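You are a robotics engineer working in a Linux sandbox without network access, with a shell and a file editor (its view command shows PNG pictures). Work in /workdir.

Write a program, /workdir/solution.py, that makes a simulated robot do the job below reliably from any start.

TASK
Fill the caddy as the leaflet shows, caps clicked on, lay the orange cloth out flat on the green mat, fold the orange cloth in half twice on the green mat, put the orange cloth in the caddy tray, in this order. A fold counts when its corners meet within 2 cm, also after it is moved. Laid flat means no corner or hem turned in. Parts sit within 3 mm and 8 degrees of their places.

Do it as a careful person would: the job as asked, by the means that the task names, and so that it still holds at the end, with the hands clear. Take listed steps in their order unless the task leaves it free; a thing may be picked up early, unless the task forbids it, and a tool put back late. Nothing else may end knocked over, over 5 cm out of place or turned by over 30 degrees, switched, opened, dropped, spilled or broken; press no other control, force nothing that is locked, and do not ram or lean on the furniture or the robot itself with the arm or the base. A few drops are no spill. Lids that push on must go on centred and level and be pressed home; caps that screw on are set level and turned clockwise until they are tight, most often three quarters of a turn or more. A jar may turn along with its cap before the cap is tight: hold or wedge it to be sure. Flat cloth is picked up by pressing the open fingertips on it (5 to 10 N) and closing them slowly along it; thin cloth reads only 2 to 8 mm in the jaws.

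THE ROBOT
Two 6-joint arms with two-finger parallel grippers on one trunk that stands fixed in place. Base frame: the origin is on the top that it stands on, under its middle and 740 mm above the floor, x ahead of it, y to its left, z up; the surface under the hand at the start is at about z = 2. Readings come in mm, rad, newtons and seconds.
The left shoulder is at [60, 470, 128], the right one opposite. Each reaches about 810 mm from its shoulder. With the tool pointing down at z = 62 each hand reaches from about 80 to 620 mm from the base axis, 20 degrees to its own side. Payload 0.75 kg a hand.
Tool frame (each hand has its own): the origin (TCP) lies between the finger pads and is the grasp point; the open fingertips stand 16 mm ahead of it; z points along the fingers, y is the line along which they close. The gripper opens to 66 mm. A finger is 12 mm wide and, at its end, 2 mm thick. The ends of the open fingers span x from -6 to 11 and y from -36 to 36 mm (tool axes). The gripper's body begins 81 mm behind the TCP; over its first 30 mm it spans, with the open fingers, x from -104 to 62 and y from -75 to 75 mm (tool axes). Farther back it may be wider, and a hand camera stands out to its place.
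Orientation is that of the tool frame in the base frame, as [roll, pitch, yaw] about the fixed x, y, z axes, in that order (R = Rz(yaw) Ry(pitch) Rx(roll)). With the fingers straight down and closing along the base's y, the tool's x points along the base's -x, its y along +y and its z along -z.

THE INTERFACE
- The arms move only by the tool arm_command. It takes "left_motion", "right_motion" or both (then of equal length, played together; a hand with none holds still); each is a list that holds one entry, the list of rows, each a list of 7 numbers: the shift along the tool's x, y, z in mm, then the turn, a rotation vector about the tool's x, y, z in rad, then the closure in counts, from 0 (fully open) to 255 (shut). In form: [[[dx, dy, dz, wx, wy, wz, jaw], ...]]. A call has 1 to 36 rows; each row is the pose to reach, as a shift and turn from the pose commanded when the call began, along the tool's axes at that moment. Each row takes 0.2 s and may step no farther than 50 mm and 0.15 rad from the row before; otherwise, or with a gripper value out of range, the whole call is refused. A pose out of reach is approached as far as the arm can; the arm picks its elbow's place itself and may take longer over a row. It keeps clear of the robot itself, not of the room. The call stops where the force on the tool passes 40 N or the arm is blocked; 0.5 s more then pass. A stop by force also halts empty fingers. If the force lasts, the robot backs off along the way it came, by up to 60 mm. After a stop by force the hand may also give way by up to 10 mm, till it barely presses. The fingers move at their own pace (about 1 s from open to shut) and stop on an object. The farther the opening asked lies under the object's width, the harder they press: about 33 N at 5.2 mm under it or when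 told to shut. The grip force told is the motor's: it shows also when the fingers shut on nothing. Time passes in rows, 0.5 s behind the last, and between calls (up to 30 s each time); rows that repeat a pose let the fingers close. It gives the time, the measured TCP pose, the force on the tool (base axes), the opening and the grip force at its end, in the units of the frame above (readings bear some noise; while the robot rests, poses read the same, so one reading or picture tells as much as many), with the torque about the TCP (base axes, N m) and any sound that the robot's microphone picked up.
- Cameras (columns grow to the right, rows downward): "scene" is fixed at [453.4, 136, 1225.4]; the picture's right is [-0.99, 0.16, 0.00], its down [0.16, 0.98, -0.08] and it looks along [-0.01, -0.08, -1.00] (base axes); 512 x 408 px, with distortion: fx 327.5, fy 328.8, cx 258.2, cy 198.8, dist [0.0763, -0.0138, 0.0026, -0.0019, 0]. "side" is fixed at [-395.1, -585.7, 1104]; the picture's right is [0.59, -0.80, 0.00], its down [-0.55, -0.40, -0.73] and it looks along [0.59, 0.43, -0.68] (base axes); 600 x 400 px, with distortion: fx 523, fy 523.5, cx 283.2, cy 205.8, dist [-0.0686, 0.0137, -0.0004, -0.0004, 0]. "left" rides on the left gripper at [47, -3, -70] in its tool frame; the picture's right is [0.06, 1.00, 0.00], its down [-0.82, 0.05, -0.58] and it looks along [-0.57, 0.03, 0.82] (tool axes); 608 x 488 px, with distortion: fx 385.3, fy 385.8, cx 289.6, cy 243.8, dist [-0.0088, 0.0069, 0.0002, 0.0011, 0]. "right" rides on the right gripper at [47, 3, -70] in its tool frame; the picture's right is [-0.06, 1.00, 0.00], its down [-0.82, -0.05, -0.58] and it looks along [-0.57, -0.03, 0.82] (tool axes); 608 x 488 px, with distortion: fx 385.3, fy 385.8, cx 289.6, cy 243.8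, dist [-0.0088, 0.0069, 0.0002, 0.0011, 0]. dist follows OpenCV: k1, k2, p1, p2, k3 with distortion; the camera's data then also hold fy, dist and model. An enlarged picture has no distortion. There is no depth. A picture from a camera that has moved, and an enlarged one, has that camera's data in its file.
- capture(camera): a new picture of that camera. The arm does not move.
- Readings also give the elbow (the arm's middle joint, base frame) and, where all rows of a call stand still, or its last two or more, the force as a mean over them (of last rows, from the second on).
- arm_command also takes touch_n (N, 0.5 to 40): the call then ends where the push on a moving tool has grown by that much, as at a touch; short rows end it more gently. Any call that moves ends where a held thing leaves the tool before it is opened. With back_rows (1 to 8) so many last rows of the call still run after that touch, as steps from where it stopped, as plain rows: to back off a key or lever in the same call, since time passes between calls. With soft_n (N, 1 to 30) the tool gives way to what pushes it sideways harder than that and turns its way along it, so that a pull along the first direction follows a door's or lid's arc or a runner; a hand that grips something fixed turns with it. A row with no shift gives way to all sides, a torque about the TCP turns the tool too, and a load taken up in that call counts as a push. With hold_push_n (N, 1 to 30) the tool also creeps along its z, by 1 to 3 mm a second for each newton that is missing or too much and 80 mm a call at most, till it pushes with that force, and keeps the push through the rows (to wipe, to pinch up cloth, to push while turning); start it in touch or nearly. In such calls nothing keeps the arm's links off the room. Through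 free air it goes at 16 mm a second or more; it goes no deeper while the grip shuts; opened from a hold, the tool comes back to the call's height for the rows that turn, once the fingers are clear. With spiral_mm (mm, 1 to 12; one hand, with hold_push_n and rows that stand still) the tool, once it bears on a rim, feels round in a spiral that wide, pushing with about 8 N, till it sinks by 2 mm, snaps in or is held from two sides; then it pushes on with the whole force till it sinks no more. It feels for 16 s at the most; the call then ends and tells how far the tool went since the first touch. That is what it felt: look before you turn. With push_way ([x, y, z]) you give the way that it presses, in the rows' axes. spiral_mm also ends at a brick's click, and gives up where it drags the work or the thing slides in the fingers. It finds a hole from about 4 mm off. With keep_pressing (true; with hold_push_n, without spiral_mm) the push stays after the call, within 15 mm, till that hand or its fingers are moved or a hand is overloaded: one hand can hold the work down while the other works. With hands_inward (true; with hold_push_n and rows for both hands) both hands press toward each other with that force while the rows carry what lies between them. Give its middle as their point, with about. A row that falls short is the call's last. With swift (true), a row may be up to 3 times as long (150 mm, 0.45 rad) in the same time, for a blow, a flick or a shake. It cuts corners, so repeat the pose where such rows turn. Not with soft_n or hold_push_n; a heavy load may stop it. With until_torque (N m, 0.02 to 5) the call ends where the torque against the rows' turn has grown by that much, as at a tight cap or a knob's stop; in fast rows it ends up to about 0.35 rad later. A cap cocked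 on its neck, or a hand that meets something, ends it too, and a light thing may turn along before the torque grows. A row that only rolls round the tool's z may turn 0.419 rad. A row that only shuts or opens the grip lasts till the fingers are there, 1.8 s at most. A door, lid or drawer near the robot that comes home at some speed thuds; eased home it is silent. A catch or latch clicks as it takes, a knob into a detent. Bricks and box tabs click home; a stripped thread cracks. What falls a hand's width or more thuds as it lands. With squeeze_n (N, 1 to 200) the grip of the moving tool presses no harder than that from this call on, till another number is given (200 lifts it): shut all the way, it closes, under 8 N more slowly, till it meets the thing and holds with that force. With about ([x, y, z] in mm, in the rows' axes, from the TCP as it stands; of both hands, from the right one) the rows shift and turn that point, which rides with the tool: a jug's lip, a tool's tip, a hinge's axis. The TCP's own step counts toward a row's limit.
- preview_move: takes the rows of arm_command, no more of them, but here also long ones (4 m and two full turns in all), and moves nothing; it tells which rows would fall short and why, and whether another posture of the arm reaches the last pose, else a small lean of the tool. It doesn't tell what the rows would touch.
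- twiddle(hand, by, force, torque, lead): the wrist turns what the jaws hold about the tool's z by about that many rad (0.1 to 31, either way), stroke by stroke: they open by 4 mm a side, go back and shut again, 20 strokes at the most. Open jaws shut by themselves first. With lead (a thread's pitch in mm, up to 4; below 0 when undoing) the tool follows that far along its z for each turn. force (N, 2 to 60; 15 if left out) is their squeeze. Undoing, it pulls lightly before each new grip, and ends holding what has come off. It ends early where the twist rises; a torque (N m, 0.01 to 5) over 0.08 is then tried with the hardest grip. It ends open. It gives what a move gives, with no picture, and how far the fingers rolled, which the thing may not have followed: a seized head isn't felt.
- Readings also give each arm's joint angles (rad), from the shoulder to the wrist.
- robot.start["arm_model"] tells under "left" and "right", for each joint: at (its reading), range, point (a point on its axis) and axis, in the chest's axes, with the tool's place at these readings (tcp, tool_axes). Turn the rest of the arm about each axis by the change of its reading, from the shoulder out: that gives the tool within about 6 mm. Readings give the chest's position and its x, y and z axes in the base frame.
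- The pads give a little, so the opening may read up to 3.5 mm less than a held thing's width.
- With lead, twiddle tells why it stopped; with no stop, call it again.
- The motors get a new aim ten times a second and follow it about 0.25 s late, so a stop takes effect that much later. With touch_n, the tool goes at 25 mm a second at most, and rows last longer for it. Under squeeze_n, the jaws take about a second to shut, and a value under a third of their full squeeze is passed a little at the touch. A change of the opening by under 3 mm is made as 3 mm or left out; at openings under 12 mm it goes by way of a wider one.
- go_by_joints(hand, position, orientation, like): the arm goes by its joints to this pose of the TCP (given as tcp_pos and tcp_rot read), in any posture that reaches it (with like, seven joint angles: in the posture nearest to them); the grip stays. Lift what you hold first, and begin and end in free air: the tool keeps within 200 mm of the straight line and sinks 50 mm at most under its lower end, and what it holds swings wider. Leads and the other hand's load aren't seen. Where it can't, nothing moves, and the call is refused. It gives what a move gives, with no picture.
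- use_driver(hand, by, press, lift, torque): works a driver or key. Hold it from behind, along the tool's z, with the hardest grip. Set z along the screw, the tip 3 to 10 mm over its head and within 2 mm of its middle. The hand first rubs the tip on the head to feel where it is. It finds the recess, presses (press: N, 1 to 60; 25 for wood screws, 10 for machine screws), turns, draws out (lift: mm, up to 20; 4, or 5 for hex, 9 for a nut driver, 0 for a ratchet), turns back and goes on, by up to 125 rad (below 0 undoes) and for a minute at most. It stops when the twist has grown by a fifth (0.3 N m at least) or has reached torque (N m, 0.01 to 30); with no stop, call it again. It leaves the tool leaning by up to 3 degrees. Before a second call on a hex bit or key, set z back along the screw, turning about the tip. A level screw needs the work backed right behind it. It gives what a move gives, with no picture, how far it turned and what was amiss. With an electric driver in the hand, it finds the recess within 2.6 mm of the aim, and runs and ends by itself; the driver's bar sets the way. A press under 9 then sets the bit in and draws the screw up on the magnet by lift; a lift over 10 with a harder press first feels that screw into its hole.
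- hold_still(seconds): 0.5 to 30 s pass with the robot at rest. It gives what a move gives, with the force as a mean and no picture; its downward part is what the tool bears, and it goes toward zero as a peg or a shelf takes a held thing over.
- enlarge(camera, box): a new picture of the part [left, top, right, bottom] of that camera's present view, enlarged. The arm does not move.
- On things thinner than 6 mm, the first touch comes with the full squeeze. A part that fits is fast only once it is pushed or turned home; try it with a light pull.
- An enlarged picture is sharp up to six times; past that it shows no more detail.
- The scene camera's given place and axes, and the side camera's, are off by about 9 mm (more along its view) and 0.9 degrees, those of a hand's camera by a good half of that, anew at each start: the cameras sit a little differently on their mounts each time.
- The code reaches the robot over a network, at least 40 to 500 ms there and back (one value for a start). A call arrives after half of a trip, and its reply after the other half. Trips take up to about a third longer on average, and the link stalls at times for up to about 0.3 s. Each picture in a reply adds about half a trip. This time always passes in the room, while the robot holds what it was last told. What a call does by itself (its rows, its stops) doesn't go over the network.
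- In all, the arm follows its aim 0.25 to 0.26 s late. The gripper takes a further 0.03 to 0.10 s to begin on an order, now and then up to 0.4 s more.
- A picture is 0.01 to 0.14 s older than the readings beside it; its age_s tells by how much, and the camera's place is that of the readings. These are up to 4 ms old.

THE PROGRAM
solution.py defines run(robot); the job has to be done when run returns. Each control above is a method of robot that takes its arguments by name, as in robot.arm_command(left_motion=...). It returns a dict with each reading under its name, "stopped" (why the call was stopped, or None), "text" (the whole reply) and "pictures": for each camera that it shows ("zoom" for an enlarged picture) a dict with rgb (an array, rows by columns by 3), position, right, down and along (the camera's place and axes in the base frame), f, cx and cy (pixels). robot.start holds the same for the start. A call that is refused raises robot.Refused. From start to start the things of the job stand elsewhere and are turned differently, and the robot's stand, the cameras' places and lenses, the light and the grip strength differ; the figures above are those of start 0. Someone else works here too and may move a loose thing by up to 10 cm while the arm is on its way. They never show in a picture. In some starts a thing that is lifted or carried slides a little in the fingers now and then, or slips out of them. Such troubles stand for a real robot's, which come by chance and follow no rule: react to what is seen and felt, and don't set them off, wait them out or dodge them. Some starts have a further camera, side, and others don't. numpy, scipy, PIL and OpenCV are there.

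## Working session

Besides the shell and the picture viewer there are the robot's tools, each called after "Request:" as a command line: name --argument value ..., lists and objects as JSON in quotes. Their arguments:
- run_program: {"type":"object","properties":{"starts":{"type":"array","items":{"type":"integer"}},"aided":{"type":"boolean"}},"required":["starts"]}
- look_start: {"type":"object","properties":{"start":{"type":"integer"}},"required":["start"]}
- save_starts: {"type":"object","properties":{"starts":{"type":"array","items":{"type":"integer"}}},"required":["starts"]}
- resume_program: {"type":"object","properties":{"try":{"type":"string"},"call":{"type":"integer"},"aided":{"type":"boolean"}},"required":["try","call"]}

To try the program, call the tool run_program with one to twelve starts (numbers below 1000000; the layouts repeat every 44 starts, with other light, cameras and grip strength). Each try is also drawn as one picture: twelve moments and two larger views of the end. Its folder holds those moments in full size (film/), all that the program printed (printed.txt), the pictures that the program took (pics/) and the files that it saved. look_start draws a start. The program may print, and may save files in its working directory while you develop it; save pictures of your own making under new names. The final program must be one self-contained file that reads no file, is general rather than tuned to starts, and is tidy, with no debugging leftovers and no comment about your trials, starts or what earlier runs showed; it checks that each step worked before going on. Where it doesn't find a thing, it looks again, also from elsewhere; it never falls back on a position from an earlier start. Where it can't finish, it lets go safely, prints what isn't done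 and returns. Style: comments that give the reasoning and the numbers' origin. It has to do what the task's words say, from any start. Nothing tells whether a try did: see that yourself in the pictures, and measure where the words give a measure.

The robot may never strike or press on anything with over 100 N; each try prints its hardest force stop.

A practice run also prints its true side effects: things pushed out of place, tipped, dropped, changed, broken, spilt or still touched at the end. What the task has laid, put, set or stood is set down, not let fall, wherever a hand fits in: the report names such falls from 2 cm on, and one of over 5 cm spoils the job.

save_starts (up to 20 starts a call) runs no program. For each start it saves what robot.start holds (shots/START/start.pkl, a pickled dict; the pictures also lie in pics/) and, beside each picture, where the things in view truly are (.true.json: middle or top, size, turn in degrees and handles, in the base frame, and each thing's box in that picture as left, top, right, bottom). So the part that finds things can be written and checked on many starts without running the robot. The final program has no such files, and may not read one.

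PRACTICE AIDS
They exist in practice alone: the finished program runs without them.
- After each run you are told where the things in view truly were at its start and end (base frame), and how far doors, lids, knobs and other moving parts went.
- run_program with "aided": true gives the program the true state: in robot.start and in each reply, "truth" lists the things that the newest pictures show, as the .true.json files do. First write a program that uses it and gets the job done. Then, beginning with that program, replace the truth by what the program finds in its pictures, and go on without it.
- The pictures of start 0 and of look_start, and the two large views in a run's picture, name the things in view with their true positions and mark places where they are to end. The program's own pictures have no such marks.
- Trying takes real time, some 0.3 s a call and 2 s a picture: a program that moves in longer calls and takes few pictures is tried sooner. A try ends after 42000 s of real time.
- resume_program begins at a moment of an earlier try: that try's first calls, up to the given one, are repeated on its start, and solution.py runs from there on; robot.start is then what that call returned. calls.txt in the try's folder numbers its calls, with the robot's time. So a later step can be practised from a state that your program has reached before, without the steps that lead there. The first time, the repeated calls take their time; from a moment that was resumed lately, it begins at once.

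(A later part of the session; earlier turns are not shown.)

```bash
cd /workdir && cat src/g_fold.py src/h_main.py src/devk.py src/devc.py x40.py
```

```text
# ---------------------------------------------------------------------------
# Folding the cloth and putting it away.
#
# A cloth that hangs from the line of its fold has its halves level by their own weight, so the
# first fold is made by lifting it there and laying it down from its hems.  A pinch from above takes
# only the top layer of two; so for the second fold one hand raises the near end by the fold that
# it still holds, the other gets a finger under both corners, and they turn that end over like a page.
# ---------------------------------------------------------------------------

FLAT_LEAN = 1.0  # with the jaws wide open, the gripper's body then just clears the table


def upper_side(axes):
    """The way from the lower finger to the upper one."""
    return axes[:, 1] * np.sign(axes[2, 1])


def lower_finger_at(point, axes, width):
    return tip_pose(point + (width / 2 + 1) * upper_side(axes), axes)


def lower_finger_of(arm):
    return tip_of(arm) - (arm.width / 2 + 1) * upper_side(arm.pose[1])


class Folding(Flattening):
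    def __init__(self, rig):
        super().__init__(rig)
        # Folded once, the cloth lies along the mat's x, where each arm reaches both its ends.
        self.middle = self.mat.world([-22, min(-90 - self.mat.place[1], 10), CLOTH_TOP])

    def trim(self, arms, within=2.5):
        """Shifts the commands by what the tools lack of their targets; unlike settle() it learns nothing from that."""
        for _ in range(3):
            rows = {arm: [(arm.forward(arm.goal), arm.aim)] for arm in arms if length(arm.pose[0] - arm.target[0]) > within}
            if not rows:
                return
            for arm in rows:
                arm.aim = (arm.aim[0] + 0.8 * (arm.pose[0] - arm.target[0]), arm.aim[1])
            self.rig.send(rows)

    def shift_and_grip(self, orders):
        """Each hand works its fingers evenly while it goes to a pose; orders are (pose, jaw)."""
        rows = {}
        for arm, (pose, arm.jaw) in orders.items():
            plan = self.rig.rows_for(arm, [between(arm.target or arm.pose, pose, share) for share in np.linspace(0.2, 1, 6)])
            rows[arm], arm.target = [(arm.forward(q), arm.command_for(q)) for q in plan], pose
        self.rig.send(rows, gradually=True)

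    def trailing(self, arm, tip, axes, tilt):
        """The pose with the fingers tilted toward the cloth that trails to the right, as far as they can be."""
        for angle in np.arange(tilt, -0.01, -0.05):
            pose = tip_pose(tip, turn(-self.along * angle) @ axes)
            if arm.reaches(pose, 0.7):
                return pose
        return self.eased(arm, tip, turn(-self.along * tilt * (arm is self.rig.left)) @ axes)

    def fold_first(self, outline):
        """Returns the outline of the cloth folded once.  The left hand still holds the fold's near end."""
        rig, right = self.rig, self.rig.right
        far_left, far_right, near_right, near_left = outline.corners(X)
        near, far = (near_left + near_right) / 2, (far_left + far_right) / 2
        line = unit(far - near)
        spots = {}
        for arm, end, inward in zip(rig.arms, (near, far), (line, -line)):
            tip = outline.edge(end, inward) + 11 * inward
            spots[arm] = tip, needed(self.hand_at(arm, tip, bearing(-line), True))[1]
        self.hover({arm: self.facing(arm, *spot) for arm, spot in spots.items()})
        for arm, inward in zip(rig.arms, (line, -line)):
            # The close look tells how far the hem is; where its middle is, the corners told better.
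            tip, axes = spots[arm]
            spots[arm] = Outline([rig.picture(arm)], tip, 120).edge(tip - 11 * inward, inward, 14) + 11 * inward, axes
        missed = rig.arms
        for width in (33, 39, 45):
            missed = self.pinch({arm: spots[arm] for arm in missed}, width)
            if not missed:
                break
            self.lift(missed, 35)
        else:
            raise Setback("the pinch missed the cloth")
        self.lift(rig.arms, 45)
        middle, span = (spots[right][0] + spots[rig.left][0]) / 2, length(spots[right][0] - spots[rig.left][0])
        end, angle = self.middle + 55 * self.left_way, wrap(bearing(self.along) - bearing(line))

        def go(steps, **options):
            rig.move({arm: [self.trailing(arm, at_height(place, z) + side * span / 2 * turn(Z * angle * share) @ line,
                                          tool_axes(bearing(-line) + angle * share), tilt) for place, z, share, tilt in steps]
                      for arm, side in zip(rig.arms, (-1, 1))}, speed=105, free=False, **options)

        # The hems touch down with the hands at 125 mm.  They are brought in at a glancing angle and
        # then drawn along, so that no corner stays turned under.
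        reach = (end[1] + 262)
        steps = [(end - back * self.left_way, z, 1, tilt) for back, z, tilt in
                 ((reach, 158, 0.4), (reach - 18, 133, 0.45), (reach - 62, 110, 0.5), (reach - 165, 30, 0.6), (0, 15, 0.6))]
        go([(middle + 0.15 * (steps[0][0] - middle), 160, 0, 0), ((middle + steps[0][0]) / 2, 165, 0.5, 0.2), steps[0]], rest=3)
        self.note("hang")
        go(steps[1:])
        self.note("laid")
        place, axes = right.pose
        right.target = None
        self.shift_and_grip({right: ((place + 12 * self.left_way, axes), jaw_for(30))})
        self.lift([right], 110)
        views = (rig.view_of(right, self.middle, 0, lean, 0, 420, 0.15) for lean in np.arange(0, 0.9, 0.1))
        rig.swing({right: next(pose for pose in views if right.reaches(pose, 0.6))}, jaws={right: 0})
        return Outline([rig.look(right)], self.middle)

    def fold_second(self, outline):
        rig, left, right = self.rig, self.rig.left, self.rig.right
        _, far_corner, near_corner, _ = outline.corners(X)
        along = unit(far_corner - near_corner)
        inward = np.cross(Z, along)
        # The raised end comes forward by so much that it doesn't draw the rest along, and toward the
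        # corners by so much that its hem stays all but taut.
        fold_start, fold_axes = at_height(tip_of(left) - 18 * inward + 22 * along, 70), left.pose[1]
        left.target = None
        rig.move({left: [tip_pose(fold_start, fold_axes)]}, speed=60, free=False)
        self.trim([left], 5)
        outline = Outline([rig.picture(right)], self.middle)
        far_fold, far_corner, near_corner = (outline.farthest(way) for way in (along + inward, along - inward, -along - inward))
        self.shot("lifted %s" % np.round([far_fold[:2], far_corner[:2], near_corner[:2]]).tolist())
        # The right hand leans away from the left one throughout: a turn in the cloth's plane would warp it.
        upright = turn(along * 0.42) @ tool_axes(bearing(along), 0, -np.pi / 2)
        flat = turn(-inward * FLAT_LEAN) @ upright

        def finger(depth, aside, z):
            return lower_finger_at(at_height(near_corner + depth * along + aside * inward, z), flat, FULL_WIDTH)

        rig.swing({right: finger(-35, -50, 70)}, jaws={right: 0})
        rig.move({right: [finger(-25, 10, 25), finger(-8, 58, 10)]}, speed=110)
        self.trim([right])
        self.shot("before", right)
        # The finger goes in where the edge is high, and rises as it makes for the corners: low down,
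        # its tip would ride over the lower layer.
        for path in ([finger(20, 58, 8)], [finger(20, 54, 15), finger(20, 30, 16)]):
            rig.move({right: path}, speed=50, free=False)
            self.trim([right])
            self.shot("slid", right)
        corner_start = at_height(near_corner + 20 * along + 28 * inward, 21)
        self.shift_and_grip({right: (tip_pose(corner_start, flat), SHUT)})
        self.shot("clamped", right)
        if right.width < HELD:
            raise Setback("the fingers missed the corners")
        held = tip_of(right) - near_corner
        fold_end = at_height(far_fold - 13 * along - 17 * inward, 20)
        corner_end = at_height(far_corner - (held @ along - 4) * along + (held @ inward - 3) * inward, 15)
        paths = {left: [], right: []}
        for share in np.linspace(0, 1, 11)[1:]:
            rise, turned = np.sin(np.pi * share), min(1, 1.6 * share)
            paths[left].append(self.eased(left, fold_start + share * (fold_end - fold_start) + rise * (62 * Z + 12 * inward),
                                          fold_axes @ turn(-Z * np.pi * turned)))
            axes = turn(inward * FLAT_LEAN * min(1, 1.3 * share)) @ flat
            paths[right].append(self.eased(right, corner_start + share * (corner_end - corner_start) + rise * 82 * Z, axes))
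        rig.move(paths, speed=90, turning=0.8, free=False)
        self.trim(rig.arms, 3)
        self.shot("over %s" % np.round([fold_end[:2], corner_end[:2]]).tolist(), right, left)
        if min(left.width, right.width) < HELD:
            raise Setback("the cloth slipped out")
        # The left hand's lower finger stays between the layers while it opens.  The right hand's
        # near finger stays too, and then strokes the corners down, which stand up in front of it.
        fold_axes, stroking = left.target[1], turn(-inward * 0.2) @ right.target[1]
        self.shift_and_grip({left: (lower_finger_at(fold_end, fold_axes, 22), jaw_for(22)),
                             right: (lower_finger_at(corner_end, stroking, 36), jaw_for(36))})
        self.shot("open", right)
        rig.move({left: [lower_finger_at(fold_end + step, fold_axes, 22) for step in (24 * inward + 8 * Z, 40 * inward + 70 * Z)],
                  right: [lower_finger_at(corner_end + 22 * along - 14 * inward + z * Z, stroking, 36) for z in (0, 90)]},
                 speed=60, free=False)
        self.shot("off", right)
        for arm in rig.arms:
            rig.fix_aim(arm)

    def smooth_top(self, arm, corner, way):
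        """One fingertip pins the folded cloth, and the other strokes its top layer out to the open corner."""
        start = corner - 62 * way + 8 * Z
        axes = needed(self.hand_at(arm, start + 22 * way, yaw_along(way, arm.heading(start)), True))[1]
        self.hover({arm: self.eased(arm, start + 80 * Z, axes)})
        self.touch({arm: (start, axes)}, 14, 3)
        self.slide({arm: (23 * way, jaw_for(60))}, 3)
        self.shot("ironed", arm)
        self.lift([arm], 110)

    def check_folded(self, outline, size, slack, fill):
        """The outline has to be a full rectangle of this size; a layer that is off makes it larger, or ragged."""
        if not outline.found:
            raise Setback("the cloth is not where it was")
        measured = outline.box(X)[1]
        self.note("box %s fill %.3f hidden %d" % (measured.round(), outline.area / measured.prod(), len(outline.cut)), outline)
        if np.any(np.abs(measured - size) > slack) or outline.area < fill * measured.prod():
            raise Setback("the layers of the cloth do not lie on each other")

    def fold_twice(self, outline):
        """Returns the outline of the cloth, folded twice."""
        self.busy = True
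        outline = self.fold_first(outline)
        # A fold stands up as a loop, and its outer side adds some 6 mm.
        self.check_folded(outline, (CLOTH_SIDE + 5, CLOTH_SIDE / 2 + 7), 10, 0.92)
        self.fold_second(outline)
        outline = self.find(self.middle + CLOTH_SIDE / 4 * self.along)
        self.check_folded(outline, CLOTH_SIDE / 2, 16, 0.9)
        axes = outline.box(X)[0]
        self.smooth_top(self.rig.right, outline.corners(X)[1] + axes @ [0, 7, 0], unit(axes @ [1, -0.4, 0]))
        outline = self.find(outline.middle)
        self.check_folded(outline, CLOTH_SIDE / 2, 10, 0.93)
        return outline

    def carry(self, outline):
        """The left hand takes the second fold, which ties all layers together, and tows the cloth into the tray."""
        rig, arm, caddy = self.rig, self.rig.left, self.rig.caddy
        _, _, near_right, near_left = outline.corners(X)
        tail = outline.box(X)[0][:, 0]

        def hand(tail):
            """The fingers close across the fold, the outer one lower.  For the reach's sake they lean along it too."""
            return turn(Z * bearing(tail)) @ turn(-Y * 0.45) @ turn(-X * 0.35 * tail[0] ** 2) @ tool_axes(np.pi / 2)

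        edge = outline.edge((near_right + near_left) / 2, tail)
        for depth in (26, 32, 38):
            self.hover({arm: drawn_back((edge, hand(tail)), 110)})
            edge = Outline([rig.picture(arm)], edge, 120).edge(edge, tail, 20)
            # The outer finger slides on the mat, and pushes the edge up against the inner one, which stays.
            self.touch({arm: (edge + (depth - 8) / 2 * tail + 8 * Z, hand(tail))}, (depth + 8) / 0.9, 4)
            self.shot("down", arm)
            self.slide({arm: ((depth + 8) / 2 * tail, SHUT)}, 4, 11)
            if arm.width > HELD:
                break
            self.lift([arm], 35)
        else:
            raise Setback("the pinch missed the cloth")
        self.shot("pinched", arm)
        self.lift([arm], 10)
        way, tray = caddy.axes[:, 1], caddy.world(TRAY_MIDDLE)
        route = [tip_of(arm)] + [at_height(tray + ahead * way + aside * X, z) for ahead, aside, z in
                                 (((edge - tray) @ way + 25, -42, 18), (-190, -36, 20), (-125, -27, 46), (-70, -20, 46), (20, -10, 32), (58, -9, 14))]
        path = []
        for start, end in zip(route, route[1:]):
            count = 1 + int(length(end - start) / 25)
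            for k in range(count):
                # The hand turns as the cloth does, which follows it like a trailer 150 mm long.
                tail = unit(at_height(150 * tail - (end - start) / count, 0))
                path.append(tip_pose(start + (k + 1) / count * (end - start), hand(tail)))
        rig.move({arm: path}, speed=100, free=False)
        self.trim([arm], 4)
        self.shot("in", arm)
        rig.stay({arm: jaw_for(30)}, rows=3)
        rig.move({arm: [raised(path[-1], 40), raised(path[-1], 130)]}, speed=80, free=False)
        self.shot("off", arm)
        rig.fix_aim(arm)

    def check_in_tray(self):
        caddy = self.rig.caddy
        outline = self.look(caddy.world(TRAY_MIDDLE))
        self.check_folded(outline, CLOTH_SIDE / 2 + 4, 16, 0.91)
        out = np.abs(caddy.own(outline.rim) - TRAY_MIDDLE)[:, :2].max()
        self.note("out %.0f" % out)
        if out > TRAY_HALF + 5:
            raise Setback("the cloth lies over the tray's rim")
        return outline


# ---------------------------------------------------------------------------
# The job.
# ---------------------------------------------------------------------------

FOLD_TRIES = 4


class Job:
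    STEPS = ["fill the caddy", "lay the cloth out flat", "fold it in half twice", "put it in the tray"]

    def __init__(self, robot):
        self.rig = Rig(robot)
        self.parts, self.cloth, self.step = CaddyWork(self.rig), None, 0

    def do(self):
        self.rig.survey()
        self.parts.fill()
        self.rig.go_home(self.rig.arms)
        self.put_cloth_away()

    def put_cloth_away(self):
        """A cloth that is badly folded, or comes apart on its way, is laid out flat again."""
        cloth = self.cloth = Folding(self.rig)
        around = cloth.mat.world([0, -330, 0])
        for tries_left in range(FOLD_TRIES)[::-1]:
            self.step = 1
            outline = cloth.flatten(around)
            cloth.note("flat", outline)
            try:
                self.step, around = 2, cloth.middle
                outline = cloth.fold_twice(outline)
                self.step = 3
                self.parts.look_for_caddy()
                cloth.carry(outline)
                self.parts.look_for_caddy()
                cloth.dev_tray(cloth.check_in_tray())
                self.step = 4
                return
            except Setback as setback:
                cloth.note("setback %s" % setback)
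                if not tries_left:
                    raise

    def leave(self):
        """Sets down what the hands still hold, and takes them clear of everything."""
        for _ in range(3):
            try:
                if self.parts.load:
                    self.parts.recover()
                if self.cloth:
                    self.cloth.let_go()
                else:
                    self.rig.go_home(self.rig.arms)
                return
            except Trouble as trouble:
                print("The hands are not yet clear: %s." % trouble)


def run(robot):
    job = Job(robot)
    try:
        job.do()
        print("The job is done.")
    except Exception as trouble:  # Whatever went wrong, the hands still have to let go.
        print("Not done: %s (%s)." % (", ".join(job.STEPS[job.step:]), trouble))
    job.leave()


# ---- dev: cloth notes ----
def _cnote(self,tag,o=None,pair=()):
    rig=self.rig; r=rig.robot
    if 'orange cloth' in r.truth:
        c=r.truth['orange cloth']; C=tw(c['own_corners']); t=f"{C.round().astype(int).tolist()} {c['lies_open']} {c['top_z']}"
    else: C=np.zeros((4,3)); t=''
    extra=' '.join('c%d:%.0f/%.2f'%(np.argmin(length(C-v.place)),length(C-v.place).min(),v.belief) for v in pair)
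    print(f"K #{len(r.log)+DEV.get('base',0)} t={r.last.get('time_s',0):.0f} w={time.time()-r.t0:.0f} |{tag} {extra}| {[a.width for a in rig.arms]} |{t}")
    if o is not None and not DEV.get('dry'):
        n=len(r.log)+DEV.get('base',0); save_state()
        pickle.dump(dict(cams=[{k:v for k,v in c.__dict__.items() if k!="smooth"} for c in o.cameras],around=o.origin+330,C=C,mat=rig.mat.place,tag=tag,marks=[(v.place,v.place) for v in pair]),open(f'o{n:03d}.pkl','wb'))
ClothHands.note=_cnote
def _tray(self,o):
    rig=self.rig; axes=o.box(-Y)[0]; corner=o.corners(-Y)[1]
    self.smooth_top(rig.left,corner+axes@[-6,9,0]+2*Z,unit(axes@[1,-.2,0])); self.check_in_tray()
Folding.dev_tray=_tray
def _shot(self,tag,*arms):
    if DEV.get('shots',1):
        for a in arms: self.rig.picture(a)
    self.note(tag+' '+' '.join(str(tip_of(a).round().astype(int)).replace(' ',',') for a in self.rig.arms))
ClothHands.shot=_shot
_cn=ClothHands.note
def _cnote2(self,tag,o=None,pair=()):
    _cn(self,tag,o,pair)
    if tag.startswith('taut') and DEV.get('hangs') and not DEV.get('dry'):
        P=(tip_of(self.rig.left)+tip_of(self.rig.right))/2-120*Z
        film('side' if 'side' in self.rig.fixed_cameras else 'scene',P,220)
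ClothHands.note=_cnote2
def _cnote3(self,tag,o=None,pair=()):
    _cnote2(self,tag,o,pair)
    if tag.startswith(('trail','pair','smooth')) and self.rig.robot.last.get('time_s',0)>DEV.get('cap',1e9): raise Trouble('dev cap')
ClothHands.note=_cnote3
# ---- dev: caddy notes ----
NAMES=dict(zip(['spray','putty pot','swab tube','teal cap','purple cap','black cap','brush'],['screen spray','putty pot','yellow swab tube','teal spray cap','purple pot cap','black tube cap','red dust brush']))
SHOTS=[]
def tpart(p):
    t=DEV['rig'].robot.truth.get(NAMES[p.name])
    return (np.full(3,np.nan),None) if t is None else (tw(t['centre'])-Z*p.height/2,t.get('tilt'))
def _cnote(B,tag,part,*a):
    rig=B.rig; n=len(rig.robot.log)+DEV.get('base',0); f2=lambda v:np.array2string(np.asarray(v),precision=2); t=f'#{n} t={rig.robot.last.get("time_s")} {tag} {part and part.name}'
    tr=tpart(part) if part else None
    if tag=='found': print(t,[(p.name[:3],None if p.foot is None else length(p.foot-tpart(p)[0]).round(1).item()) for p in B.parts if not p.done])
    elif tag in('pick','put'): print(t.upper(),part.foot,'lean %.2f head %.2f gap %.1f'%(a[0].lean,a[0].heading,a[0].gap))
    elif tag=='spot': print('  ',t,'moved',f2(a[0].pose[0]-part.foot),'vs true',a[0].pose[0]-tr[0],tr[1],a[0].count,'%.2f'%a[0].share)
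    elif tag=='load': print('  ',t,'moved',f2((a[0].pose[0]-B.load_pose()[0])@B.arm.pose[1]),'tilt',(a[0].pose[1]-B.load_pose()[1])@B.arm.pose[1][:,:2]*57.3,'vs true',a[0].pose[0]-tr[0],tr[1],[round(float(f.share),2) for f in a[2]],'w',B.arm.width)
    elif tag=='well': print('  ',t,None if a[0] is None else f2(a[0]-rig.caddy.well(part.well)))
    elif tag in('hover','peck','in'): print('  ',t,f2(a[0]),'F',B.arm.force)
    elif tag=='press': print('  ',t,a[0],a[1].get('heard'),a[2],'true',tr[0]-tpart(part.on)[0],tr[1],tpart(part.on)[1],'F',B.arm.force)
    else: print(t,*a)
    cam=next((c for c in a if isinstance(c,Camera)),None)
    if cam: SHOTS.append(dict(n=n,tag=tag,part=part.name,cam={k:v for k,v in cam.__dict__.items() if k!='smooth'},pose=B.arm.pose,width=B.arm.width,mat=rig.mat.place,caddy=rig.caddy.place,truth={p.name:tpart(p) for p in B.parts},guess={p.name:p.foot for p in B.parts},hold=B.hold,load=B.load and B.load.name))
CaddyWork.note=_cnote
def run(robot):
    spy=Spy(robot); spy.quiet=True; DEV['shots']=1; DEV['cap']=CAP; job=Job(spy); DEV['rig']=job.rig
    try:
        try:
            if CLOTH_ONLY: job.rig.survey(); job.rig.caddy.empty=set(); job.put_cloth_away()
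            else: job.do()
            print('DONE')
        except Exception: print(traceback.format_exc()); print('NOTDONE',job.step)
        job.leave()
    except Exception: print(traceback.format_exc())
    finally: pickle.dump(spy.log,open('log.pkl','wb')); pickle.dump(SHOTS,open('shots.pkl','wb'))
CAP=1050; CLOTH_ONLY=False
```

```bash
cd /workdir && cat src/a_core.py src/dev.py
```

```text
import copy
import itertools
import re

import cv2
import numpy as np
from scipy.ndimage import binary_fill_holes, distance_transform_edt, gaussian_filter1d, map_coordinates
from scipy.optimize import least_squares
from scipy.spatial import cKDTree
from scipy.spatial.transform import Rotation

# ---------------------------------------------------------------------------
# Geometry.  Lengths are mm and angles rad; a pose is (position, axes as columns).
# ---------------------------------------------------------------------------

X, Y, Z = np.eye(3)


class Trouble(Exception):
    """A step could not be done, and trying on would not help."""


class Setback(Trouble):
    """An attempt went wrong, and another may go better."""


def turn(vector):
    return cv2.Rodrigues(np.asarray(vector, float))[0]


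def turn_of(axes):
    return Rotation.from_matrix(axes).as_rotvec()


def unit(vector):
    vector = np.asarray(vector, float)
    return vector / (np.linalg.norm(vector, axis=-1, keepdims=True) + 1e-12)


def length(vector):
    return np.linalg.norm(vector, axis=-1)


def wrap(angle):
    return (angle + np.pi) % (2 * np.pi) - np.pi


def level(angle):
    """The level unit vector with this bearing."""
    return np.array([np.cos(angle), np.sin(angle), 0.0])


def bearing(vector):
    return np.arctan2(vector[1], vector[0])


def at_height(point, z):
    return np.array([point[0], point[1], z], float)


def tool_axes(heading, lean=0.0, spin=0.0):
    """Fingers down, then leant to point along the heading, then rolled about themselves."""
    return turn(Z * heading) @ turn(-Y * lean) @ np.diag([-1.0, 1.0, -1.0]) @ turn(Z * spin)


def raised(pose, height):
    return pose[0] + height * Z, pose[1]


def between(first, last, share):
    return (first[0] + share * (last[0] - first[0]),
            first[1] @ turn(share * turn_of(first[1].T @ last[1])))


class Camera:
    """A picture with the lens and the pose that it was taken with."""

    def __init__(self, picture, gains=None):
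        self.rgb = picture["rgb"] if gains is None else np.minimum(picture["rgb"] * gains, 255).round().astype(np.uint8)
        self.smooth = cv2.GaussianBlur(self.rgb.astype(np.float32), (0, 0), 0.7)
        self.position = np.array(picture["position"], float)
        u, _, vt = np.linalg.svd(np.array([picture[k] for k in ("right", "down", "along")], float).T)
        self.axes = u @ vt
        self.focus = np.array([picture["f"], picture.get("fy", picture["f"])], float)
        self.middle = np.array([picture["cx"], picture["cy"]], float)
        self.dist = np.array(picture.get("dist", [0] * 5), float)

    def placed(self, position, axes):
        other = copy.copy(self)
        other.position, other.axes = position, axes
        return other

    def nudged(self, change):
        return self.placed(self.position + change[:3], turn(change[3:6]) @ self.axes)

    def depth(self, points):
        return (np.asarray(points) - self.position) @ self.axes[:, 2]

    def project(self, points):
        local = (np.asarray(points, float) - self.position) @ self.axes
        # The lens model holds only near the picture, so what lies far outside is pinned there.
        x, y = (np.clip(local[..., k] / np.maximum(local[..., 2], 1e-3), -1.5, 1.5) for k in (0, 1))
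        k1, k2, p1, p2, k3 = self.dist
        r2 = x * x + y * y
        gain = 1 + r2 * (k1 + r2 * (k2 + r2 * k3))
        bent = np.stack([x * gain + 2 * p1 * x * y + p2 * (r2 + 2 * x * x),
                         y * gain + p1 * (r2 + 2 * y * y) + 2 * p2 * x * y], -1)
        return bent * self.focus + self.middle

    def sees(self, points, margin=3):
        pixels = self.project(points)
        size = np.array(self.rgb.shape[1::-1])
        return (self.depth(points) > 20) & np.all((pixels >= margin) & (pixels <= size - 1 - margin), -1)

    def rays(self, pixels):
        matrix = np.array([[self.focus[0], 0, self.middle[0]], [0, self.focus[1], self.middle[1]], [0, 0, 1]])
        pixels = np.asarray(pixels, float)
        flat = cv2.undistortPoints(pixels.reshape(-1, 1, 2), matrix, self.dist).reshape(-1, 2)
        return (np.c_[flat, np.ones(len(flat))] @ self.axes.T).reshape(pixels.shape[:-1] + (3,))

    def on_plane(self, pixels, z):
        rays = self.rays(pixels)
        return self.position + rays * ((z - self.position[2]) / rays[..., 2])[..., None]


def sample(image, pixels, order=1):
    return map_coordinates(image, [pixels[..., 1], pixels[..., 0]], order=order, mode="nearest")


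# ---------------------------------------------------------------------------
# One arm: its kinematics, and how the truth and the command differ from its readings.
# ---------------------------------------------------------------------------

# Shoulder to elbow, elbow to wrist, wrist to TCP, the upper arm's kink and the joints' ranges,
# all from robot.start["arm_model"].  Joints: waist, shoulder, elbow, roll, pitch, roll.
UPPER_ARM, FOREARM, WRIST, KINK = 305.9, 300.0, 199.7, 0.1956
LOWEST = np.array([-3.0, -1.78, 0.20, -3.0, 0.05, -3.0])
HIGHEST = np.array([3.0, 1.21, 3.05, 3.0, 2.15, 3.0])
FLANGE = np.array([[0, 0, 1], [0, 1, 0], [-1, 0, 0.0]])
# A soft joint stops short of its command: by its give times the arm's weight on it (rad per
# kg m) and by its friction (rad).  Both are first guesses; Arm.learn() refines them.
GIVE = np.array([0, -0.018, -0.027, -0.3, 0, 0])
FRICTION = np.array([0.005, 0.010, 0.0105, 0.0035, 0.006, 0.007])
# How much each joint yields to a torque, against the others.
SOFTNESS = np.array([1, 1, 1.5, 4, 4, 4])
# How far each error of an arm is to be expected from zero.  The task's text gives "some
# millimetres and 2 to 6 degrees" at the tool, and 5 mm and half a degree for a hand's camera.
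ERROR_SPREAD = np.r_[0.015, [0.03] * 5,     # the joints' zeros
                     0.05, 0.05, 0.1, 0.1,  # bending under weight, shoulder to wrist pitch
                     4, 4, 4, 0.01, 0.01,   # the foot's place and tilt
                     [3.5] * 3, [0.006] * 3]  # the camera on its mount


class Arm:
    def __init__(self, name, start):
        self.name = name
        self.shoulder = np.array(start["arm_model"][name]["point"][1], float) + [0, 0, start["chest position"][2]]
        self.errors = np.zeros(len(ERROR_SPREAD))
        # The left arm is the right one's mirror image, so three of its joints count backwards.
        self.signs = np.array([-1, 1, 1, -1, 1, -1]) if name == "left" else np.ones(6)
        self.jaw = 0
        self.read(start)
        self.way = np.zeros(6)
        self.lead = np.array([-FRICTION, 0 * FRICTION, FRICTION])
        self.goal = self.q
        self.aim = self.forward(self.q + GIVE * self.weight(self.q))
        self.aim_known = False
        self.target = None
        # The camera's mount as the task's text gives it: pitched by 35 degrees, rolled by 0.06 rad.
        roll = turn(Z * (-0.06 if name == "left" else 0.06))
        self.mount = (roll @ [47.0, 0, -70.0], roll @ turn(-Y * np.radians(35)) @ turn(Z * np.pi / 2))
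        self.lens = Camera(start["pictures"][name])
        self.sightings, self.tips, self.gains = [], None, None

    def read(self, reply):
        self.reading = (np.array(reply[self.name + "_tcp_pos"], float),
                        Rotation.from_euler("xyz", reply[self.name + "_tcp_rot"]).as_matrix())
        self.q = np.array(reply[self.name + "_joint angles"])[[0, 1, 3, 4, 5, 6]] * self.signs
        self.width = reply[self.name + "_width"]
        self.force = np.array(reply[self.name + "_wrist_force"], float)

    def links(self, q):
        """The tool's pose, and each joint's axis and a point on it."""
        waist = turn(Z * q[0])
        upper = waist @ turn(Y * (q[1] + KINK - np.pi / 2))
        fore = upper @ turn(Y * (q[2] - KINK))
        rolled = fore @ turn(X * q[3])
        hand = rolled @ turn(Y * q[4]) @ turn(X * q[5])
        elbow = self.shoulder + UPPER_ARM * upper[:, 0]
        wrist = elbow + FOREARM * fore[:, 0]
        return ((wrist + WRIST * hand[:, 0], hand @ FLANGE),
                np.array([Z, waist[:, 1], waist[:, 1], fore[:, 0], rolled[:, 1], hand[:, 0]]),
                np.array([self.shoulder, self.shoulder, elbow, wrist, wrist, wrist]))

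    def forward(self, q):
        return self.links(q)[0]

    def inverse(self, pose):
        """The joints for a pose, with the wrist bent the way that it starts; None out of reach."""
        position, axes = pose
        wrist = position - WRIST * axes[:, 2] - self.shoulder
        cosine = (wrist @ wrist - UPPER_ARM ** 2 - FOREARM ** 2) / (2 * UPPER_ARM * FOREARM)
        if abs(cosine) > 1.04:
            return None
        bend = np.arccos(np.clip(cosine, -1, 1))
        rise = (np.arctan2(wrist[2], np.hypot(wrist[0], wrist[1]))
                + np.arctan2(FOREARM * np.sin(bend), UPPER_ARM + FOREARM * np.cos(bend)))
        m = (turn(Z * bearing(wrist)) @ turn(Y * (bend - rise))).T @ axes @ FLANGE.T
        return np.array([bearing(wrist), np.pi / 2 - rise - KINK, bend + KINK, np.arctan2(m[1, 0], -m[2, 0]),
                         np.arccos(np.clip(m[0, 0], -1, 1)), np.arctan2(m[0, 1], m[0, 2])])

    def weight(self, q):
        """The arm's weight as a moment about each joint (kg m), from rough masses of its links."""
        (position, axes), joint_axes, points = self.links(q)
        centres = np.array([(points[1] + points[2]) / 2, (points[2] + points[3]) / 2, points[3],
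                            position - 90 * axes[:, 2]])
        masses = np.array([1.0, 0.9, 0.3, 0.8]) * (np.array([2, 3, 5, 6]) > np.arange(6)[:, None])
        arms = masses @ centres - masses.sum(1)[:, None] * points
        return (arms[:, 0] * joint_axes[:, 1] - arms[:, 1] * joint_axes[:, 0]) / 1000

    def joint_errors(self, q):
        return self.errors[:6] + np.r_[0, self.errors[6:10], 0] * self.weight(q)

    def truly(self, q):
        """Where the tool truly is when the joints read q."""
        position, axes = self.forward(q + self.joint_errors(q))
        tilt = turn([self.errors[13], self.errors[14], 0])
        return self.shoulder + self.errors[10:13] + tilt @ (position - self.shoulder), tilt @ axes

    def joints_for(self, pose, slack=0.0):
        """What the joints have to read for the tool to be truly at this pose; None out of reach.

        A joint that would pass its end by less than `slack` stays at that end.
        """
        tilt = turn([self.errors[13], self.errors[14], 0]).T
        true_q = self.inverse((self.shoulder + tilt @ (pose[0] - self.shoulder - self.errors[10:13]), tilt @ pose[1]))
        if true_q is None:
            return None
        q = true_q - self.joint_errors(true_q - self.errors[:6])
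        return np.clip(q, LOWEST, HIGHEST) if np.all((q > LOWEST - slack) & (q < HIGHEST + slack)) else None

    def reaches(self, pose, elbow=0.45):
        """Whether the pose can be had with elbow and wrist bent; straight, they fall short of commands."""
        q = self.joints_for(pose)
        return q is not None and q[2] > elbow and q[4] > 0.22

    def follows(self, poses):
        """Whether the tool can go through these poses along straight lines, with no joint passing its end."""
        plan = [self.joints_for(between(a, b, share), 0.05) for a, b in zip(poses, poses[1:]) for share in np.linspace(0, 1, 7)]
        return all(q is not None for q in plan) and np.abs(np.diff(plan, axis=0)).max() < 1.2

    def read_camera(self, camera):
        """A picture's own pose is free of the readings' noise, so it gives the joints best."""
        axes = camera.axes @ self.mount[1].T
        q = self.inverse((camera.position - axes @ self.mount[0], axes))
        if q is not None and np.abs(q - self.q).max() < 0.1:
            self.q = q

    def true_mount(self, errors=None):
        errors = self.errors if errors is None else errors
        return self.mount[0] + errors[15:18], turn(errors[18:21]) @ self.mount[1]

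    def eye(self, pose):
        """The hand camera's pose when the tool is at this one."""
        offset, axes = self.true_mount()
        return pose[0] + pose[1] @ offset, pose[1] @ axes

    def eye_slopes(self, q):
        """How the hand camera shifts and turns with each of the arm's errors, as columns."""
        pose, joint_axes, points = self.links(q + self.joint_errors(q))
        eye, none = self.eye(pose)[0], np.zeros((3, 3))
        joints = np.c_[np.cross(joint_axes, eye - points), joint_axes].T
        tilts = np.c_[np.cross([X, Y], eye - self.shoulder), [X, Y]].T
        return np.c_[joints, (joints * self.weight(q))[:, 1:5], np.r_[np.eye(3), none], tilts,
                     np.r_[pose[1], none], np.r_[none, pose[1]]]

    @property
    def pose(self):
        return self.truly(self.q)

    def heading(self, point):
        return bearing(np.asarray(point)[:2] - self.shoulder[:2])

    def sinking_way(self):
        """The way to shift the command so that the soft joints press straight down and don't wander."""
        (position, _), joint_axes, points = self.links(self.q)
        slopes = np.cross(joint_axes, position - points)
        # Friction holds part of the load, so that about 0.7 of the springs' give shows.
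        return unit(0.7 * unit(-(SOFTNESS * slopes[:, 2]) @ slopes) - 0.3 * Z)

    def command_for(self, q):
        """The pose to command so that the joints go on to q, given the way that each goes."""
        change = q - self.goal
        self.way = np.where(np.abs(change) > 3e-4, np.sign(change), self.way)
        self.goal = np.where(np.abs(change) > 3e-4, q, self.goal)
        self.aim_q = q + GIVE * self.weight(q) + self.lead[self.way.astype(int) + 1, np.arange(6)]
        return self.forward(self.aim_q)

    def learn(self, start_q):
        """After a free move: what is left to the goal corrects the command or the joints' leads."""
        short = self.goal - self.q
        if not self.aim_known:
            # Pressing shifts the command by an amount that isn't told, but doesn't turn it.
            self.aim = (self.aim[0] + self.reading[0] - self.forward(self.goal)[0], self.aim[1])
            self.aim_known = True
        elif np.abs(short).max() < 0.04:
            moved = np.abs(self.q - start_q) > 0.001
            self.lead[self.way.astype(int) + 1, np.arange(6)] += 0.6 * short * moved
            usual = np.outer([-1, 0, 1], FRICTION)
            self.lead = usual + np.clip(self.lead - usual, -0.015, 0.015)


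# ---- dev only ----
import builtins, pickle, time, traceback
np.set_printoptions(suppress=True,linewidth=200,precision=1)
def print(*a):
    with open('out.txt','a') as f: builtins.print(*a,file=f)
class Spy:
    def __init__(s,robot):
        s._r=robot; s.start=robot.start; s.Refused=robot.Refused; s.log=[]; s.t0=time.time(); s.last=robot.start; s.truth={}; s.npic=0; s.quiet=False
        s.note(robot.start); s.my=s.truth['green mat']['top'][1] if 'green mat' in s.truth else None
    def note(s,r):
        T=r.get('truth') or []
        for t in (T['things'] if isinstance(T,dict) else T): s.truth[t['name']]=t
    def __getattr__(s,k):
        f=getattr(s._r,k)
        def g(**kw):
            r=f(**kw); s.note(r)
            d={a:v for a,v in r.items() if a!='pictures'}; d.update(call=k,kw=kw,wall=time.time()-s.t0); s.log.append(d)
            if 'time_s' in r: s.last=r
            if k=='go_by_joints' and not s.quiet: print(f"  #{len(s.log)} t={r['time_s']} gbj {kw['hand']}",np.array(r[kw['hand']+'_tcp_pos'])-kw['position'],r['stopped'])
            if k=='arm_command' and not s.quiet:
                o={a:v for a,v in kw.items() if 'motion' not in a}
                for h in ('left','right'):
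                    if h+'_motion' in kw:
                        arm=getattr(DEV['rig'],h); arm.read(r); p=arm.pose[0]; m=kw[h+'_motion'][0]
                        print(f"  #{len(s.log)} t={r['time_s']} w={time.time()-s.t0:.0f} {h[0]} n={len(m)} jaw={m[-1][6]} p={p} err={(p-arm.target[0]) if arm.target else ''} F={r[h+'_wrist_force']} wd={r[h+'_width']} {o or ''}")
            if r.get('stopped'): print(f'     #{len(s.log)} TEXT',r['stopped'][:160])
            if 'heard' in r: print(f'     #{len(s.log)} SOUND',r['heard'])
            return r
        return g
DEV={}
def tw(p):
    """true base frame -> my frame"""
    rig=DEV['rig']; return rig.mat.world(np.array(p,float)-[374,rig.robot.my,0])
def tcloth(tag=''):
    c=DEV['rig'].robot.truth['orange cloth']; C=tw(c['own_corners'])
    if tag: print('  CLOTH',tag,C.round().astype(int).tolist(),c['lies_open'],c['top_z'])
    return C
def film(name,P,half=260):
    rig=DEV['rig']; r=rig.robot
    if name not in rig.fixed_cameras: return
    c=Camera(r.start['pictures'][name]); u=c.project(np.array(P,float)); k=half*c.focus[0]/c.depth(P); H,W=c.rgb.shape[:2]
    r.enlarge(camera=name,box=[int(v) for v in (max(0,u[0]-k*W/H),max(0,u[1]-k),min(W,u[0]+k*W/H),min(H,u[1]+k))])
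_lf=Rig.learn_from
def _learn_from(self,arm,camera):
    n=len(arm.sightings); c=_lf(self,arm,camera)
    if len(arm.sightings)>n:
        s=arm.sightings[-1][1]; d=s.change[:3]+np.cross(s.change[3:6],arm.pose[0]-s.camera.position)
        print(f'  #{len(self.robot.log)} sight {arm.name} n={s.count} share={s.share:.2f} tip moved {d} rot {length(s.change[3:6])*57.3:.2f}')
    else: print(f'  #{len(self.robot.log)} no sighting {arm.name}')
    return c
Rig.learn_from=_learn_from
def dev_run(robot,job):
    spy=Spy(robot); rig=DEV['rig']=Rig(spy)
    try: job(rig)
    except Exception: print(traceback.format_exc())
    finally: pickle.dump(spy.log,open('log.pkl','wb'))
def save_outline(o,tag,marks=()):
    """plan picture of an outline + its cameras, for offline work"""
    C=tcloth(); n=len(DEV['rig'].robot.log)+DEV.get('base',0); save_state()
    pickle.dump(dict(cams=[{k:v for k,v in c.__dict__.items() if k!="smooth"} for c in o.cameras],around=o.origin+330,C=C,mat=DEV['rig'].mat.place,tag=tag,marks=marks),open(f'o{n:03d}.pkl','wb'))
def save_state():
    rig=DEV['rig']; keep=lambda o,drop:{k:v for k,v in o.__dict__.items() if k not in drop}
    pickle.dump(dict(arms=[dict(keep(a,('sightings','lens')),sightings=[(q,dict(equations=s.equations,places=s.places,pose=(s.camera.position,s.camera.axes))) for q,s in a.sightings]) for a in rig.arms],
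        mat=rig.mat.place,anchor=rig.landmarks[0].place,caddy=rig.caddy.place,empty=rig.caddy.empty,my=rig.robot.my,truth=rig.robot.truth),open(f's{len(rig.robot.log)+DEV.get("base",0):03d}.pkl','wb'))
def resume_run(robot,job,run,call):
    import types
    st=pickle.load(open(f'/workdir/runs/{run}/s{call:03d}.pkl','rb')); start=pickle.load(open(f'/workdir/shots/{int(run.split("start")[1])%44}/start.pkl','rb'))
    spy=Spy(robot); spy.start=start; spy.truth=st['truth']; spy.my=st['my']; rig=DEV['rig']=Rig(spy); DEV['base']=call
    rig.caddy=Caddy(st['caddy']); rig.caddy.empty=st['empty']; rig.mat=Mat(st['mat'],rig.caddy); rig.mat.loose=.5; rig.surveyed=True; an=Caddy(st.get('anchor',st['caddy'])); an.stale=True; rig.landmarks=[an,rig.mat]
    for a,d in zip(rig.arms,st['arms']):
        a.__dict__.update(d); a.gains=d.get('gains'); a.sightings=[(q,types.SimpleNamespace(equations=s['equations'],places=s['places'],camera=a.lens.placed(*s['pose']))) for q,s in d['sightings']]
    try: job(rig)
    except Exception: print(traceback.format_exc())
    finally: pickle.dump(spy.log,open('log.pkl','wb'))
```

```bash
cd /workdir && cat src/c_rig.py
```

```text
# ---------------------------------------------------------------------------
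# The robot as a whole: moving its arms to true poses, and looking.
# ---------------------------------------------------------------------------

ROW_TIME, ROWS_A_CALL = 0.2, 36
SHUT, FULL_WIDTH = 255, 66.0
# Views of a point from which an arm's errors can be told apart, as
# (heading away from the arm's own, lean, spin, distance).
CALIBRATION_VIEWS = [(0, 0.0, 0, 400), (0.45, 0.35, 0.3, 280), (0, 0.0, 0.9, 260), (0, 0.55, 0, 270),
                     (-0.45, 0.3, -0.3, 250), (0, 0.0, -0.9, 260)]


def jaw_for(width):
    return int(round(np.clip(SHUT * (1 - width / FULL_WIDTH), 0, SHUT)))


def jaw_steps(arm, count):
    """Even steps to the opening asked for.  Under 12 mm the gripper follows no small steps, so that part is one."""
    jaws = np.linspace(jaw_for(arm.width), arm.jaw, count + 1)[1:]
    return np.where(jaws > jaw_for(13), max(arm.jaw, jaw_for(13)), jaws)


class Rig:
    def __init__(self, robot):
        self.robot = robot
        self.left, self.right = Arm("left", robot.start), Arm("right", robot.start)
        self.arms = (self.left, self.right)
        self.fixed_cameras = [name for name in ("scene", "side") if name in robot.start["pictures"]]
        self.caddy = self.mat = self.landmarks = None
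        self.surveyed, self.heard = False, []

    def rows_for(self, arm, poses):
        """What the joints have to read at each of these true poses."""
        plan = [arm.joints_for(pose, 0.08) for pose in poses]
        if any(q is None for q in plan):
            raise Setback("the %s hand cannot reach %s" % (arm.name, poses[-1][0].round()))
        return plan

    def move(self, paths, speed=190.0, turning=0.55, jaws=None, rest=0, free=True, **options):
        """Takes each arm's tool through its list of true poses along straight lines, in step.

        Speed is in mm/s and turning in rad/s.  `free` says that nothing pushes on the tools, so
        that where they end tells of the joints' friction.
        """
        corners = {arm: [arm.target or arm.pose] + list(path) for arm, path in paths.items()}
        poses = {arm: [] for arm in paths}
        for k in range(len(next(iter(paths.values())))):
            seconds = max(max(length(c[k + 1][0] - c[k][0]) / speed,
                              length(turn_of(c[k][1].T @ c[k + 1][1])) / turning) for c in corners.values())
            count = max(1, int(np.ceil(seconds / ROW_TIME)))
            for arm, c in corners.items():
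                poses[arm] += [between(c[k], c[k + 1], (n + 1) / count) for n in range(count)]
        plans = {arm: self.rows_for(arm, poses[arm] + poses[arm][-1:] * rest) for arm in paths}
        for arm, path in paths.items():
            arm.target = path[-1]
        return self.play(plans, jaws, free, **options)

    def swing(self, goals, jaws=None):
        """Takes each arm to a true pose by turning its joints evenly, which no wrist can snag on."""
        ends = {arm: self.rows_for(arm, [pose])[0] for arm, pose in goals.items()}
        count = 1 + int(max(np.abs(q - arm.q).max() for arm, q in ends.items()) / 0.12)
        for arm, pose in goals.items():
            arm.target = pose
        return self.play({arm: list(np.linspace(arm.q, q, count + 1)[1:]) for arm, q in ends.items()}, jaws)

    def play(self, plans, jaws=None, free=True, **options):
        """Sends each arm through its list of joint readings; returns the last reply."""
        before = {arm: arm.q for arm in plans}
        for arm, jaw in (jaws or {}).items():
            arm.jaw = jaw
        steps = {arm: [(arm.forward(arm.q), arm.aim)] + [(arm.forward(q), arm.command_for(q)) for q in plan]
                 for arm, plan in plans.items()}
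        rows = {arm: [] for arm in plans}
        for k in range(1, len(next(iter(steps.values())))):
            # A row may step 50 mm and 0.15 rad at the most; a longer one is cut up.
            count = 1 + int(max(max(length(s[k][1][0] - s[k - 1][1][0]) / 48,
                                    length(turn_of(s[k - 1][1][1].T @ s[k][1][1])) / 0.135) for s in steps.values()))
            for arm, s in steps.items():
                rows[arm] += [tuple(between(a, b, (n + 1) / count) for a, b in zip(s[k - 1], s[k]))
                              for n in range(count)]
        first, total = 0, len(next(iter(rows.values())))
        while first < total:
            # Beyond 1.4 rad from a call's start, rotation vectors step farther than their turns do.
            last = first + 1
            while last < min(total, first + ROWS_A_CALL) and all(
                    length(turn_of(arm.aim[1].T @ rows[arm][last][1][1])) < 1.4 for arm in rows):
                last += 1
            reply = self.send({arm: rows[arm][first:last] for arm in rows}, **options)
            first = total if reply["stopped"] else last
        for arm in plans:
            if free and not reply["stopped"]:
                arm.learn(before[arm])
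        return reply

    def send(self, rows, gradually=False, **options):
        """One call.  Rows are (reading expected, pose commanded) for each arm.

        The fingers are told their new opening at once, or gradually over the rows.
        """
        motions = {}
        for arm, steps in rows.items():
            position, axes = arm.aim
            jaws = jaw_steps(arm, len(steps)) if gradually else [arm.jaw] * len(steps)
            motions[arm.name + "_motion"] = [[
                [*map(float, axes.T @ (aim[0] - position)), *map(float, turn_of(axes.T @ aim[1])), int(round(jaw))]
                for (_, aim), jaw in zip(steps, jaws)]]
        try:
            reply = self.robot.arm_command(**motions, **options)
        except self.robot.Refused as refusal:
            raise Setback("a move was refused: %s" % refusal)
        self.heard.append(str(reply.get("heard", "")))
        shortfalls = [float(mm) + 100 * float(rad) for mm, rad in re.findall(r"short by ([\d.]+) mm and ([\d.]+) rad", reply["text"])]
        if max(shortfalls, default=0) > 15 and not reply["stopped"] and any(
                np.abs(motion)[..., :6].max() > 1e-6 for motion in motions.values()):
            reply["stopped"] = "out of reach"
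        for arm in self.arms:
            arm.read(reply)
        for arm, steps in rows.items():
            expected, arm.aim = steps[-1]
            if "is now the measured one" in (reply["stopped"] or "") and "touch_n" not in options:
                arm.aim = arm.reading
            elif reply["stopped"]:
                # The robot has put the command where the tool got to, which only the readings tell.
                expected, aim = min(steps, key=lambda step: length(step[0][0] - arm.reading[0])
                                    + 100 * length(turn_of(step[0][1].T @ arm.reading[1])))
                arm.aim = (aim[0] + arm.reading[0] - expected[0], aim[1])
            elif "hold_push_n" in options:
                ahead = arm.aim[1] @ options.get("push_way", Z)
                arm.aim = (arm.aim[0] + ahead * (ahead @ (arm.reading[0] - expected[0])), arm.aim[1])
            else:
                continue
            arm.goal, arm.target, arm.aim_known = arm.q, None, False
        if reply["stopped"] and "touch_n" not in options and "spiral_mm" not in options:
            raise Setback("a move was stopped: " + reply["stopped"])
        return reply

    def stay(self, jaws, rows=1, **options):
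        """Works the fingers and leaves the commanded poses as they are."""
        for arm, jaw in jaws.items():
            arm.jaw = jaw
        return self.send({arm: [(arm.reading, arm.aim)] * rows for arm in jaws}, **options)

    def settle(self, arms, within=1.5, tries=3):
        """Repeats the last pose until the tools stand that near to it."""
        for _ in range(tries):
            off = [arm for arm in arms if length(arm.pose[0] - arm.target[0]) > within]
            if not off:
                return
            for arm in off:
                arm.goal = arm.q
            self.move({arm: [arm.target] for arm in off})

    def ease_in(self, arm, pose):
        """Comes down on a pose from 20 mm above it, and returns the picture taken there.

        Every joint gets a run-up well beyond its friction, always from the same side.  So the tool
        ends within about half a millimetre of where it did the time before.
        """
        q, above = self.rows_for(arm, [pose, raised(pose, 20)])
        above = np.where(np.abs(q - above) < 0.002, q, above)
        # What the way down lacks of that is made up beforehand, up there, where nothing is near.
        extra = np.where(q > above, 1, -1) * np.maximum(0.012 + FRICTION - np.abs(q - above), 0)
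        arm.target = pose
        self.play({arm: [above] + [above - share * extra for share in (1, 1, 0.5)]
                   + list(np.linspace(above, q, 6))}, free=False)
        return self.picture(arm)

    def ease_on(self, arm, depth):
        """Goes straight down from where the tool is.  Joints that would barely move are left stuck."""
        change = self.rows_for(arm, [raised(arm.pose, -depth)])[0] - arm.q
        shares = np.linspace(0, 1, 4 + int(depth / 6))[1:]
        self.play({arm: [arm.goal + share * change * (np.abs(change) > 0.0015) for share in shares]}, free=False)
        arm.target = None

    def picture(self, arm):
        """A picture from the hand's camera, with the pose that the camera truly has."""
        picture = self.robot.capture(camera=arm.name)["pictures"][arm.name]
        if arm.gains is None:
            arm.gains = white_balance(picture["rgb"])
        camera = Camera(picture, arm.gains)
        arm.read_camera(camera)
        camera = camera.placed(*arm.eye(arm.pose))
        camera.fingers = finger_cover(camera, arm.pose, arm.width) < 0
        return camera

    def learn_from(self, arm, camera):
        """Refines the arm's errors by the landmarks in its newest picture, and places that anew."""
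        span, slack = (0.14, 15) if not arm.sightings else (0.05, 8) if len(arm.sightings) < 4 else (0.012, 3)
        seen = Sighting(camera, self.landmarks, span, slack)
        if seen.good:
            arm.sightings.append((arm.q, seen))
            calibrate(self.arms, self.landmarks, 0.01 if self.surveyed else 100)
        return camera.placed(*arm.eye(arm.pose))

    def look(self, arm):
        return self.learn_from(arm, self.picture(arm))

    def view_of(self, arm, point, aside=0.0, lean=0.0, spin=0.0, distance=300.0, high=0.2):
        """The tool's pose that shows the point `high` rad above the picture's middle, clear of the fingers."""
        axes = tool_axes(arm.heading(point) + aside, lean, spin)
        sight = axes @ arm.mount[1] @ unit([0, -np.tan(high), 1])
        return np.asarray(point) - distance * sight - axes @ arm.mount[0], axes

    def home(self, arm):
        """A pose above the table in front of the arm's shoulder, out of the other arm's way."""
        inward = -np.sign(arm.shoulder[1])
        return at_height(arm.shoulder + 250 * level(0.3 * inward), 280), tool_axes(0.3 * inward)

    def fix_aim(self, arm):
        """Makes the commanded pose known: rows go from it, and go_by_joints alone sets it outright."""
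        arm.goal = arm.q
        aim = arm.command_for(arm.q)
        try:
            reply = self.robot.go_by_joints(hand=arm.name, position=aim[0].tolist(),
                                            orientation=Rotation.from_matrix(aim[1]).as_euler("xyz").tolist(),
                                            like=np.insert(arm.q * arm.signs, 2, 0).tolist())
        except self.robot.Refused:
            return
        arm.read(reply)
        arm.aim, arm.aim_known, arm.goal, arm.target = aim, not reply["stopped"], arm.q, None

    def rise(self, arms, height=240):
        """Lifts the hands straight up, as near to this height as they can."""
        paths = {}
        for arm in arms:
            place, axes = arm.pose
            poses = [(at_height(place, max(place[2], z)), axes) for z in np.arange(height, 0, -20)]
            paths[arm] = [next((pose for pose in poses if arm.reaches(pose)), arm.pose)]
            arm.target = None
        self.move(paths, free=False)

    def go_home(self, arms):
        self.rise(arms)
        for arm in arms:
            self.fix_aim(arm)
        self.swing({arm: self.home(arm) for arm in arms})

    def find_station(self, rough):
        """Finds caddy and mat with the left hand's camera.  The caddy so found anchors the frame."""
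        for view in CALIBRATION_VIEWS:
            self.swing({self.left: self.view_of(self.left, at_height(rough.place, 10) - 30 * Y, *view[:3], 400)})
            camera = self.picture(self.left)
            self.caddy = find_caddy(camera)
            seen = self.caddy and Sighting(camera, [self.caddy], 0.1, 25)
            self.mat = seen and seen.good and find_mat(seen.camera, self.caddy)
            if self.mat:
                self.mat.loose, self.landmarks = 8.0, [self.caddy, self.mat]
                self.learn_from(self.left, camera)
                return
        raise Trouble("the caddy and the mat were not found")

    def survey(self):
        """Finds the mat and the caddy, and calibrates both arms on them."""
        self.go_home(self.arms)
        for name in self.fixed_cameras:
            picture = self.robot.capture(camera=name)["pictures"][name]
            rough = find_caddy(Camera(picture, white_balance(picture["rgb"])))
            if rough:
                break
        else:
            raise Trouble("no fixed camera shows the caddy")
        self.find_station(rough)
        for arm in self.arms:
            # The caddy has the most edges; where it is out of reach, the arm's side of the mat serves.
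            middle = self.mat.world([0, np.sign(arm.shoulder[1]) * 130, 0])
            point = self.caddy.world([90, -50, 10]) if arm is self.left else self.mat.world([60, 90, 0])
            pictures = []
            for target in (point, middle, self.mat.world([0, 0, 0])):
                for view in CALIBRATION_VIEWS[len(arm.sightings) == 1:]:
                    poses = [self.view_of(arm, place, *view) for place in (target, middle)]
                    self.swing({arm: poses[0] if arm.reaches(poses[0], 0.6) else poses[1]})
                    pictures.append(self.look(arm).rgb)
                # The last view is of the mat alone, against which the black fingertips stand out.
                self.swing({arm: self.view_of(arm, middle, 0, 0.15, 0, 300)})
                camera = self.picture(arm)
                arm.tips = find_tips(arm, pictures + [camera.rgb])
                self.learn_from(arm, camera)
                if len(arm.sightings) >= 5 and arm.tips is not None:
                    break
            else:
                raise Trouble("the %s hand's camera could not be calibrated" % arm.name)
            self.swing({arm: self.home(arm)})
            self.mat.loose = 0.5
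        # The caddy is loose: from here on it is tracked, and only the mat still serves for calibration.
        self.surveyed = self.caddy.stale = True
        self.caddy = self.mat.caddy = Caddy(self.caddy.place)
```

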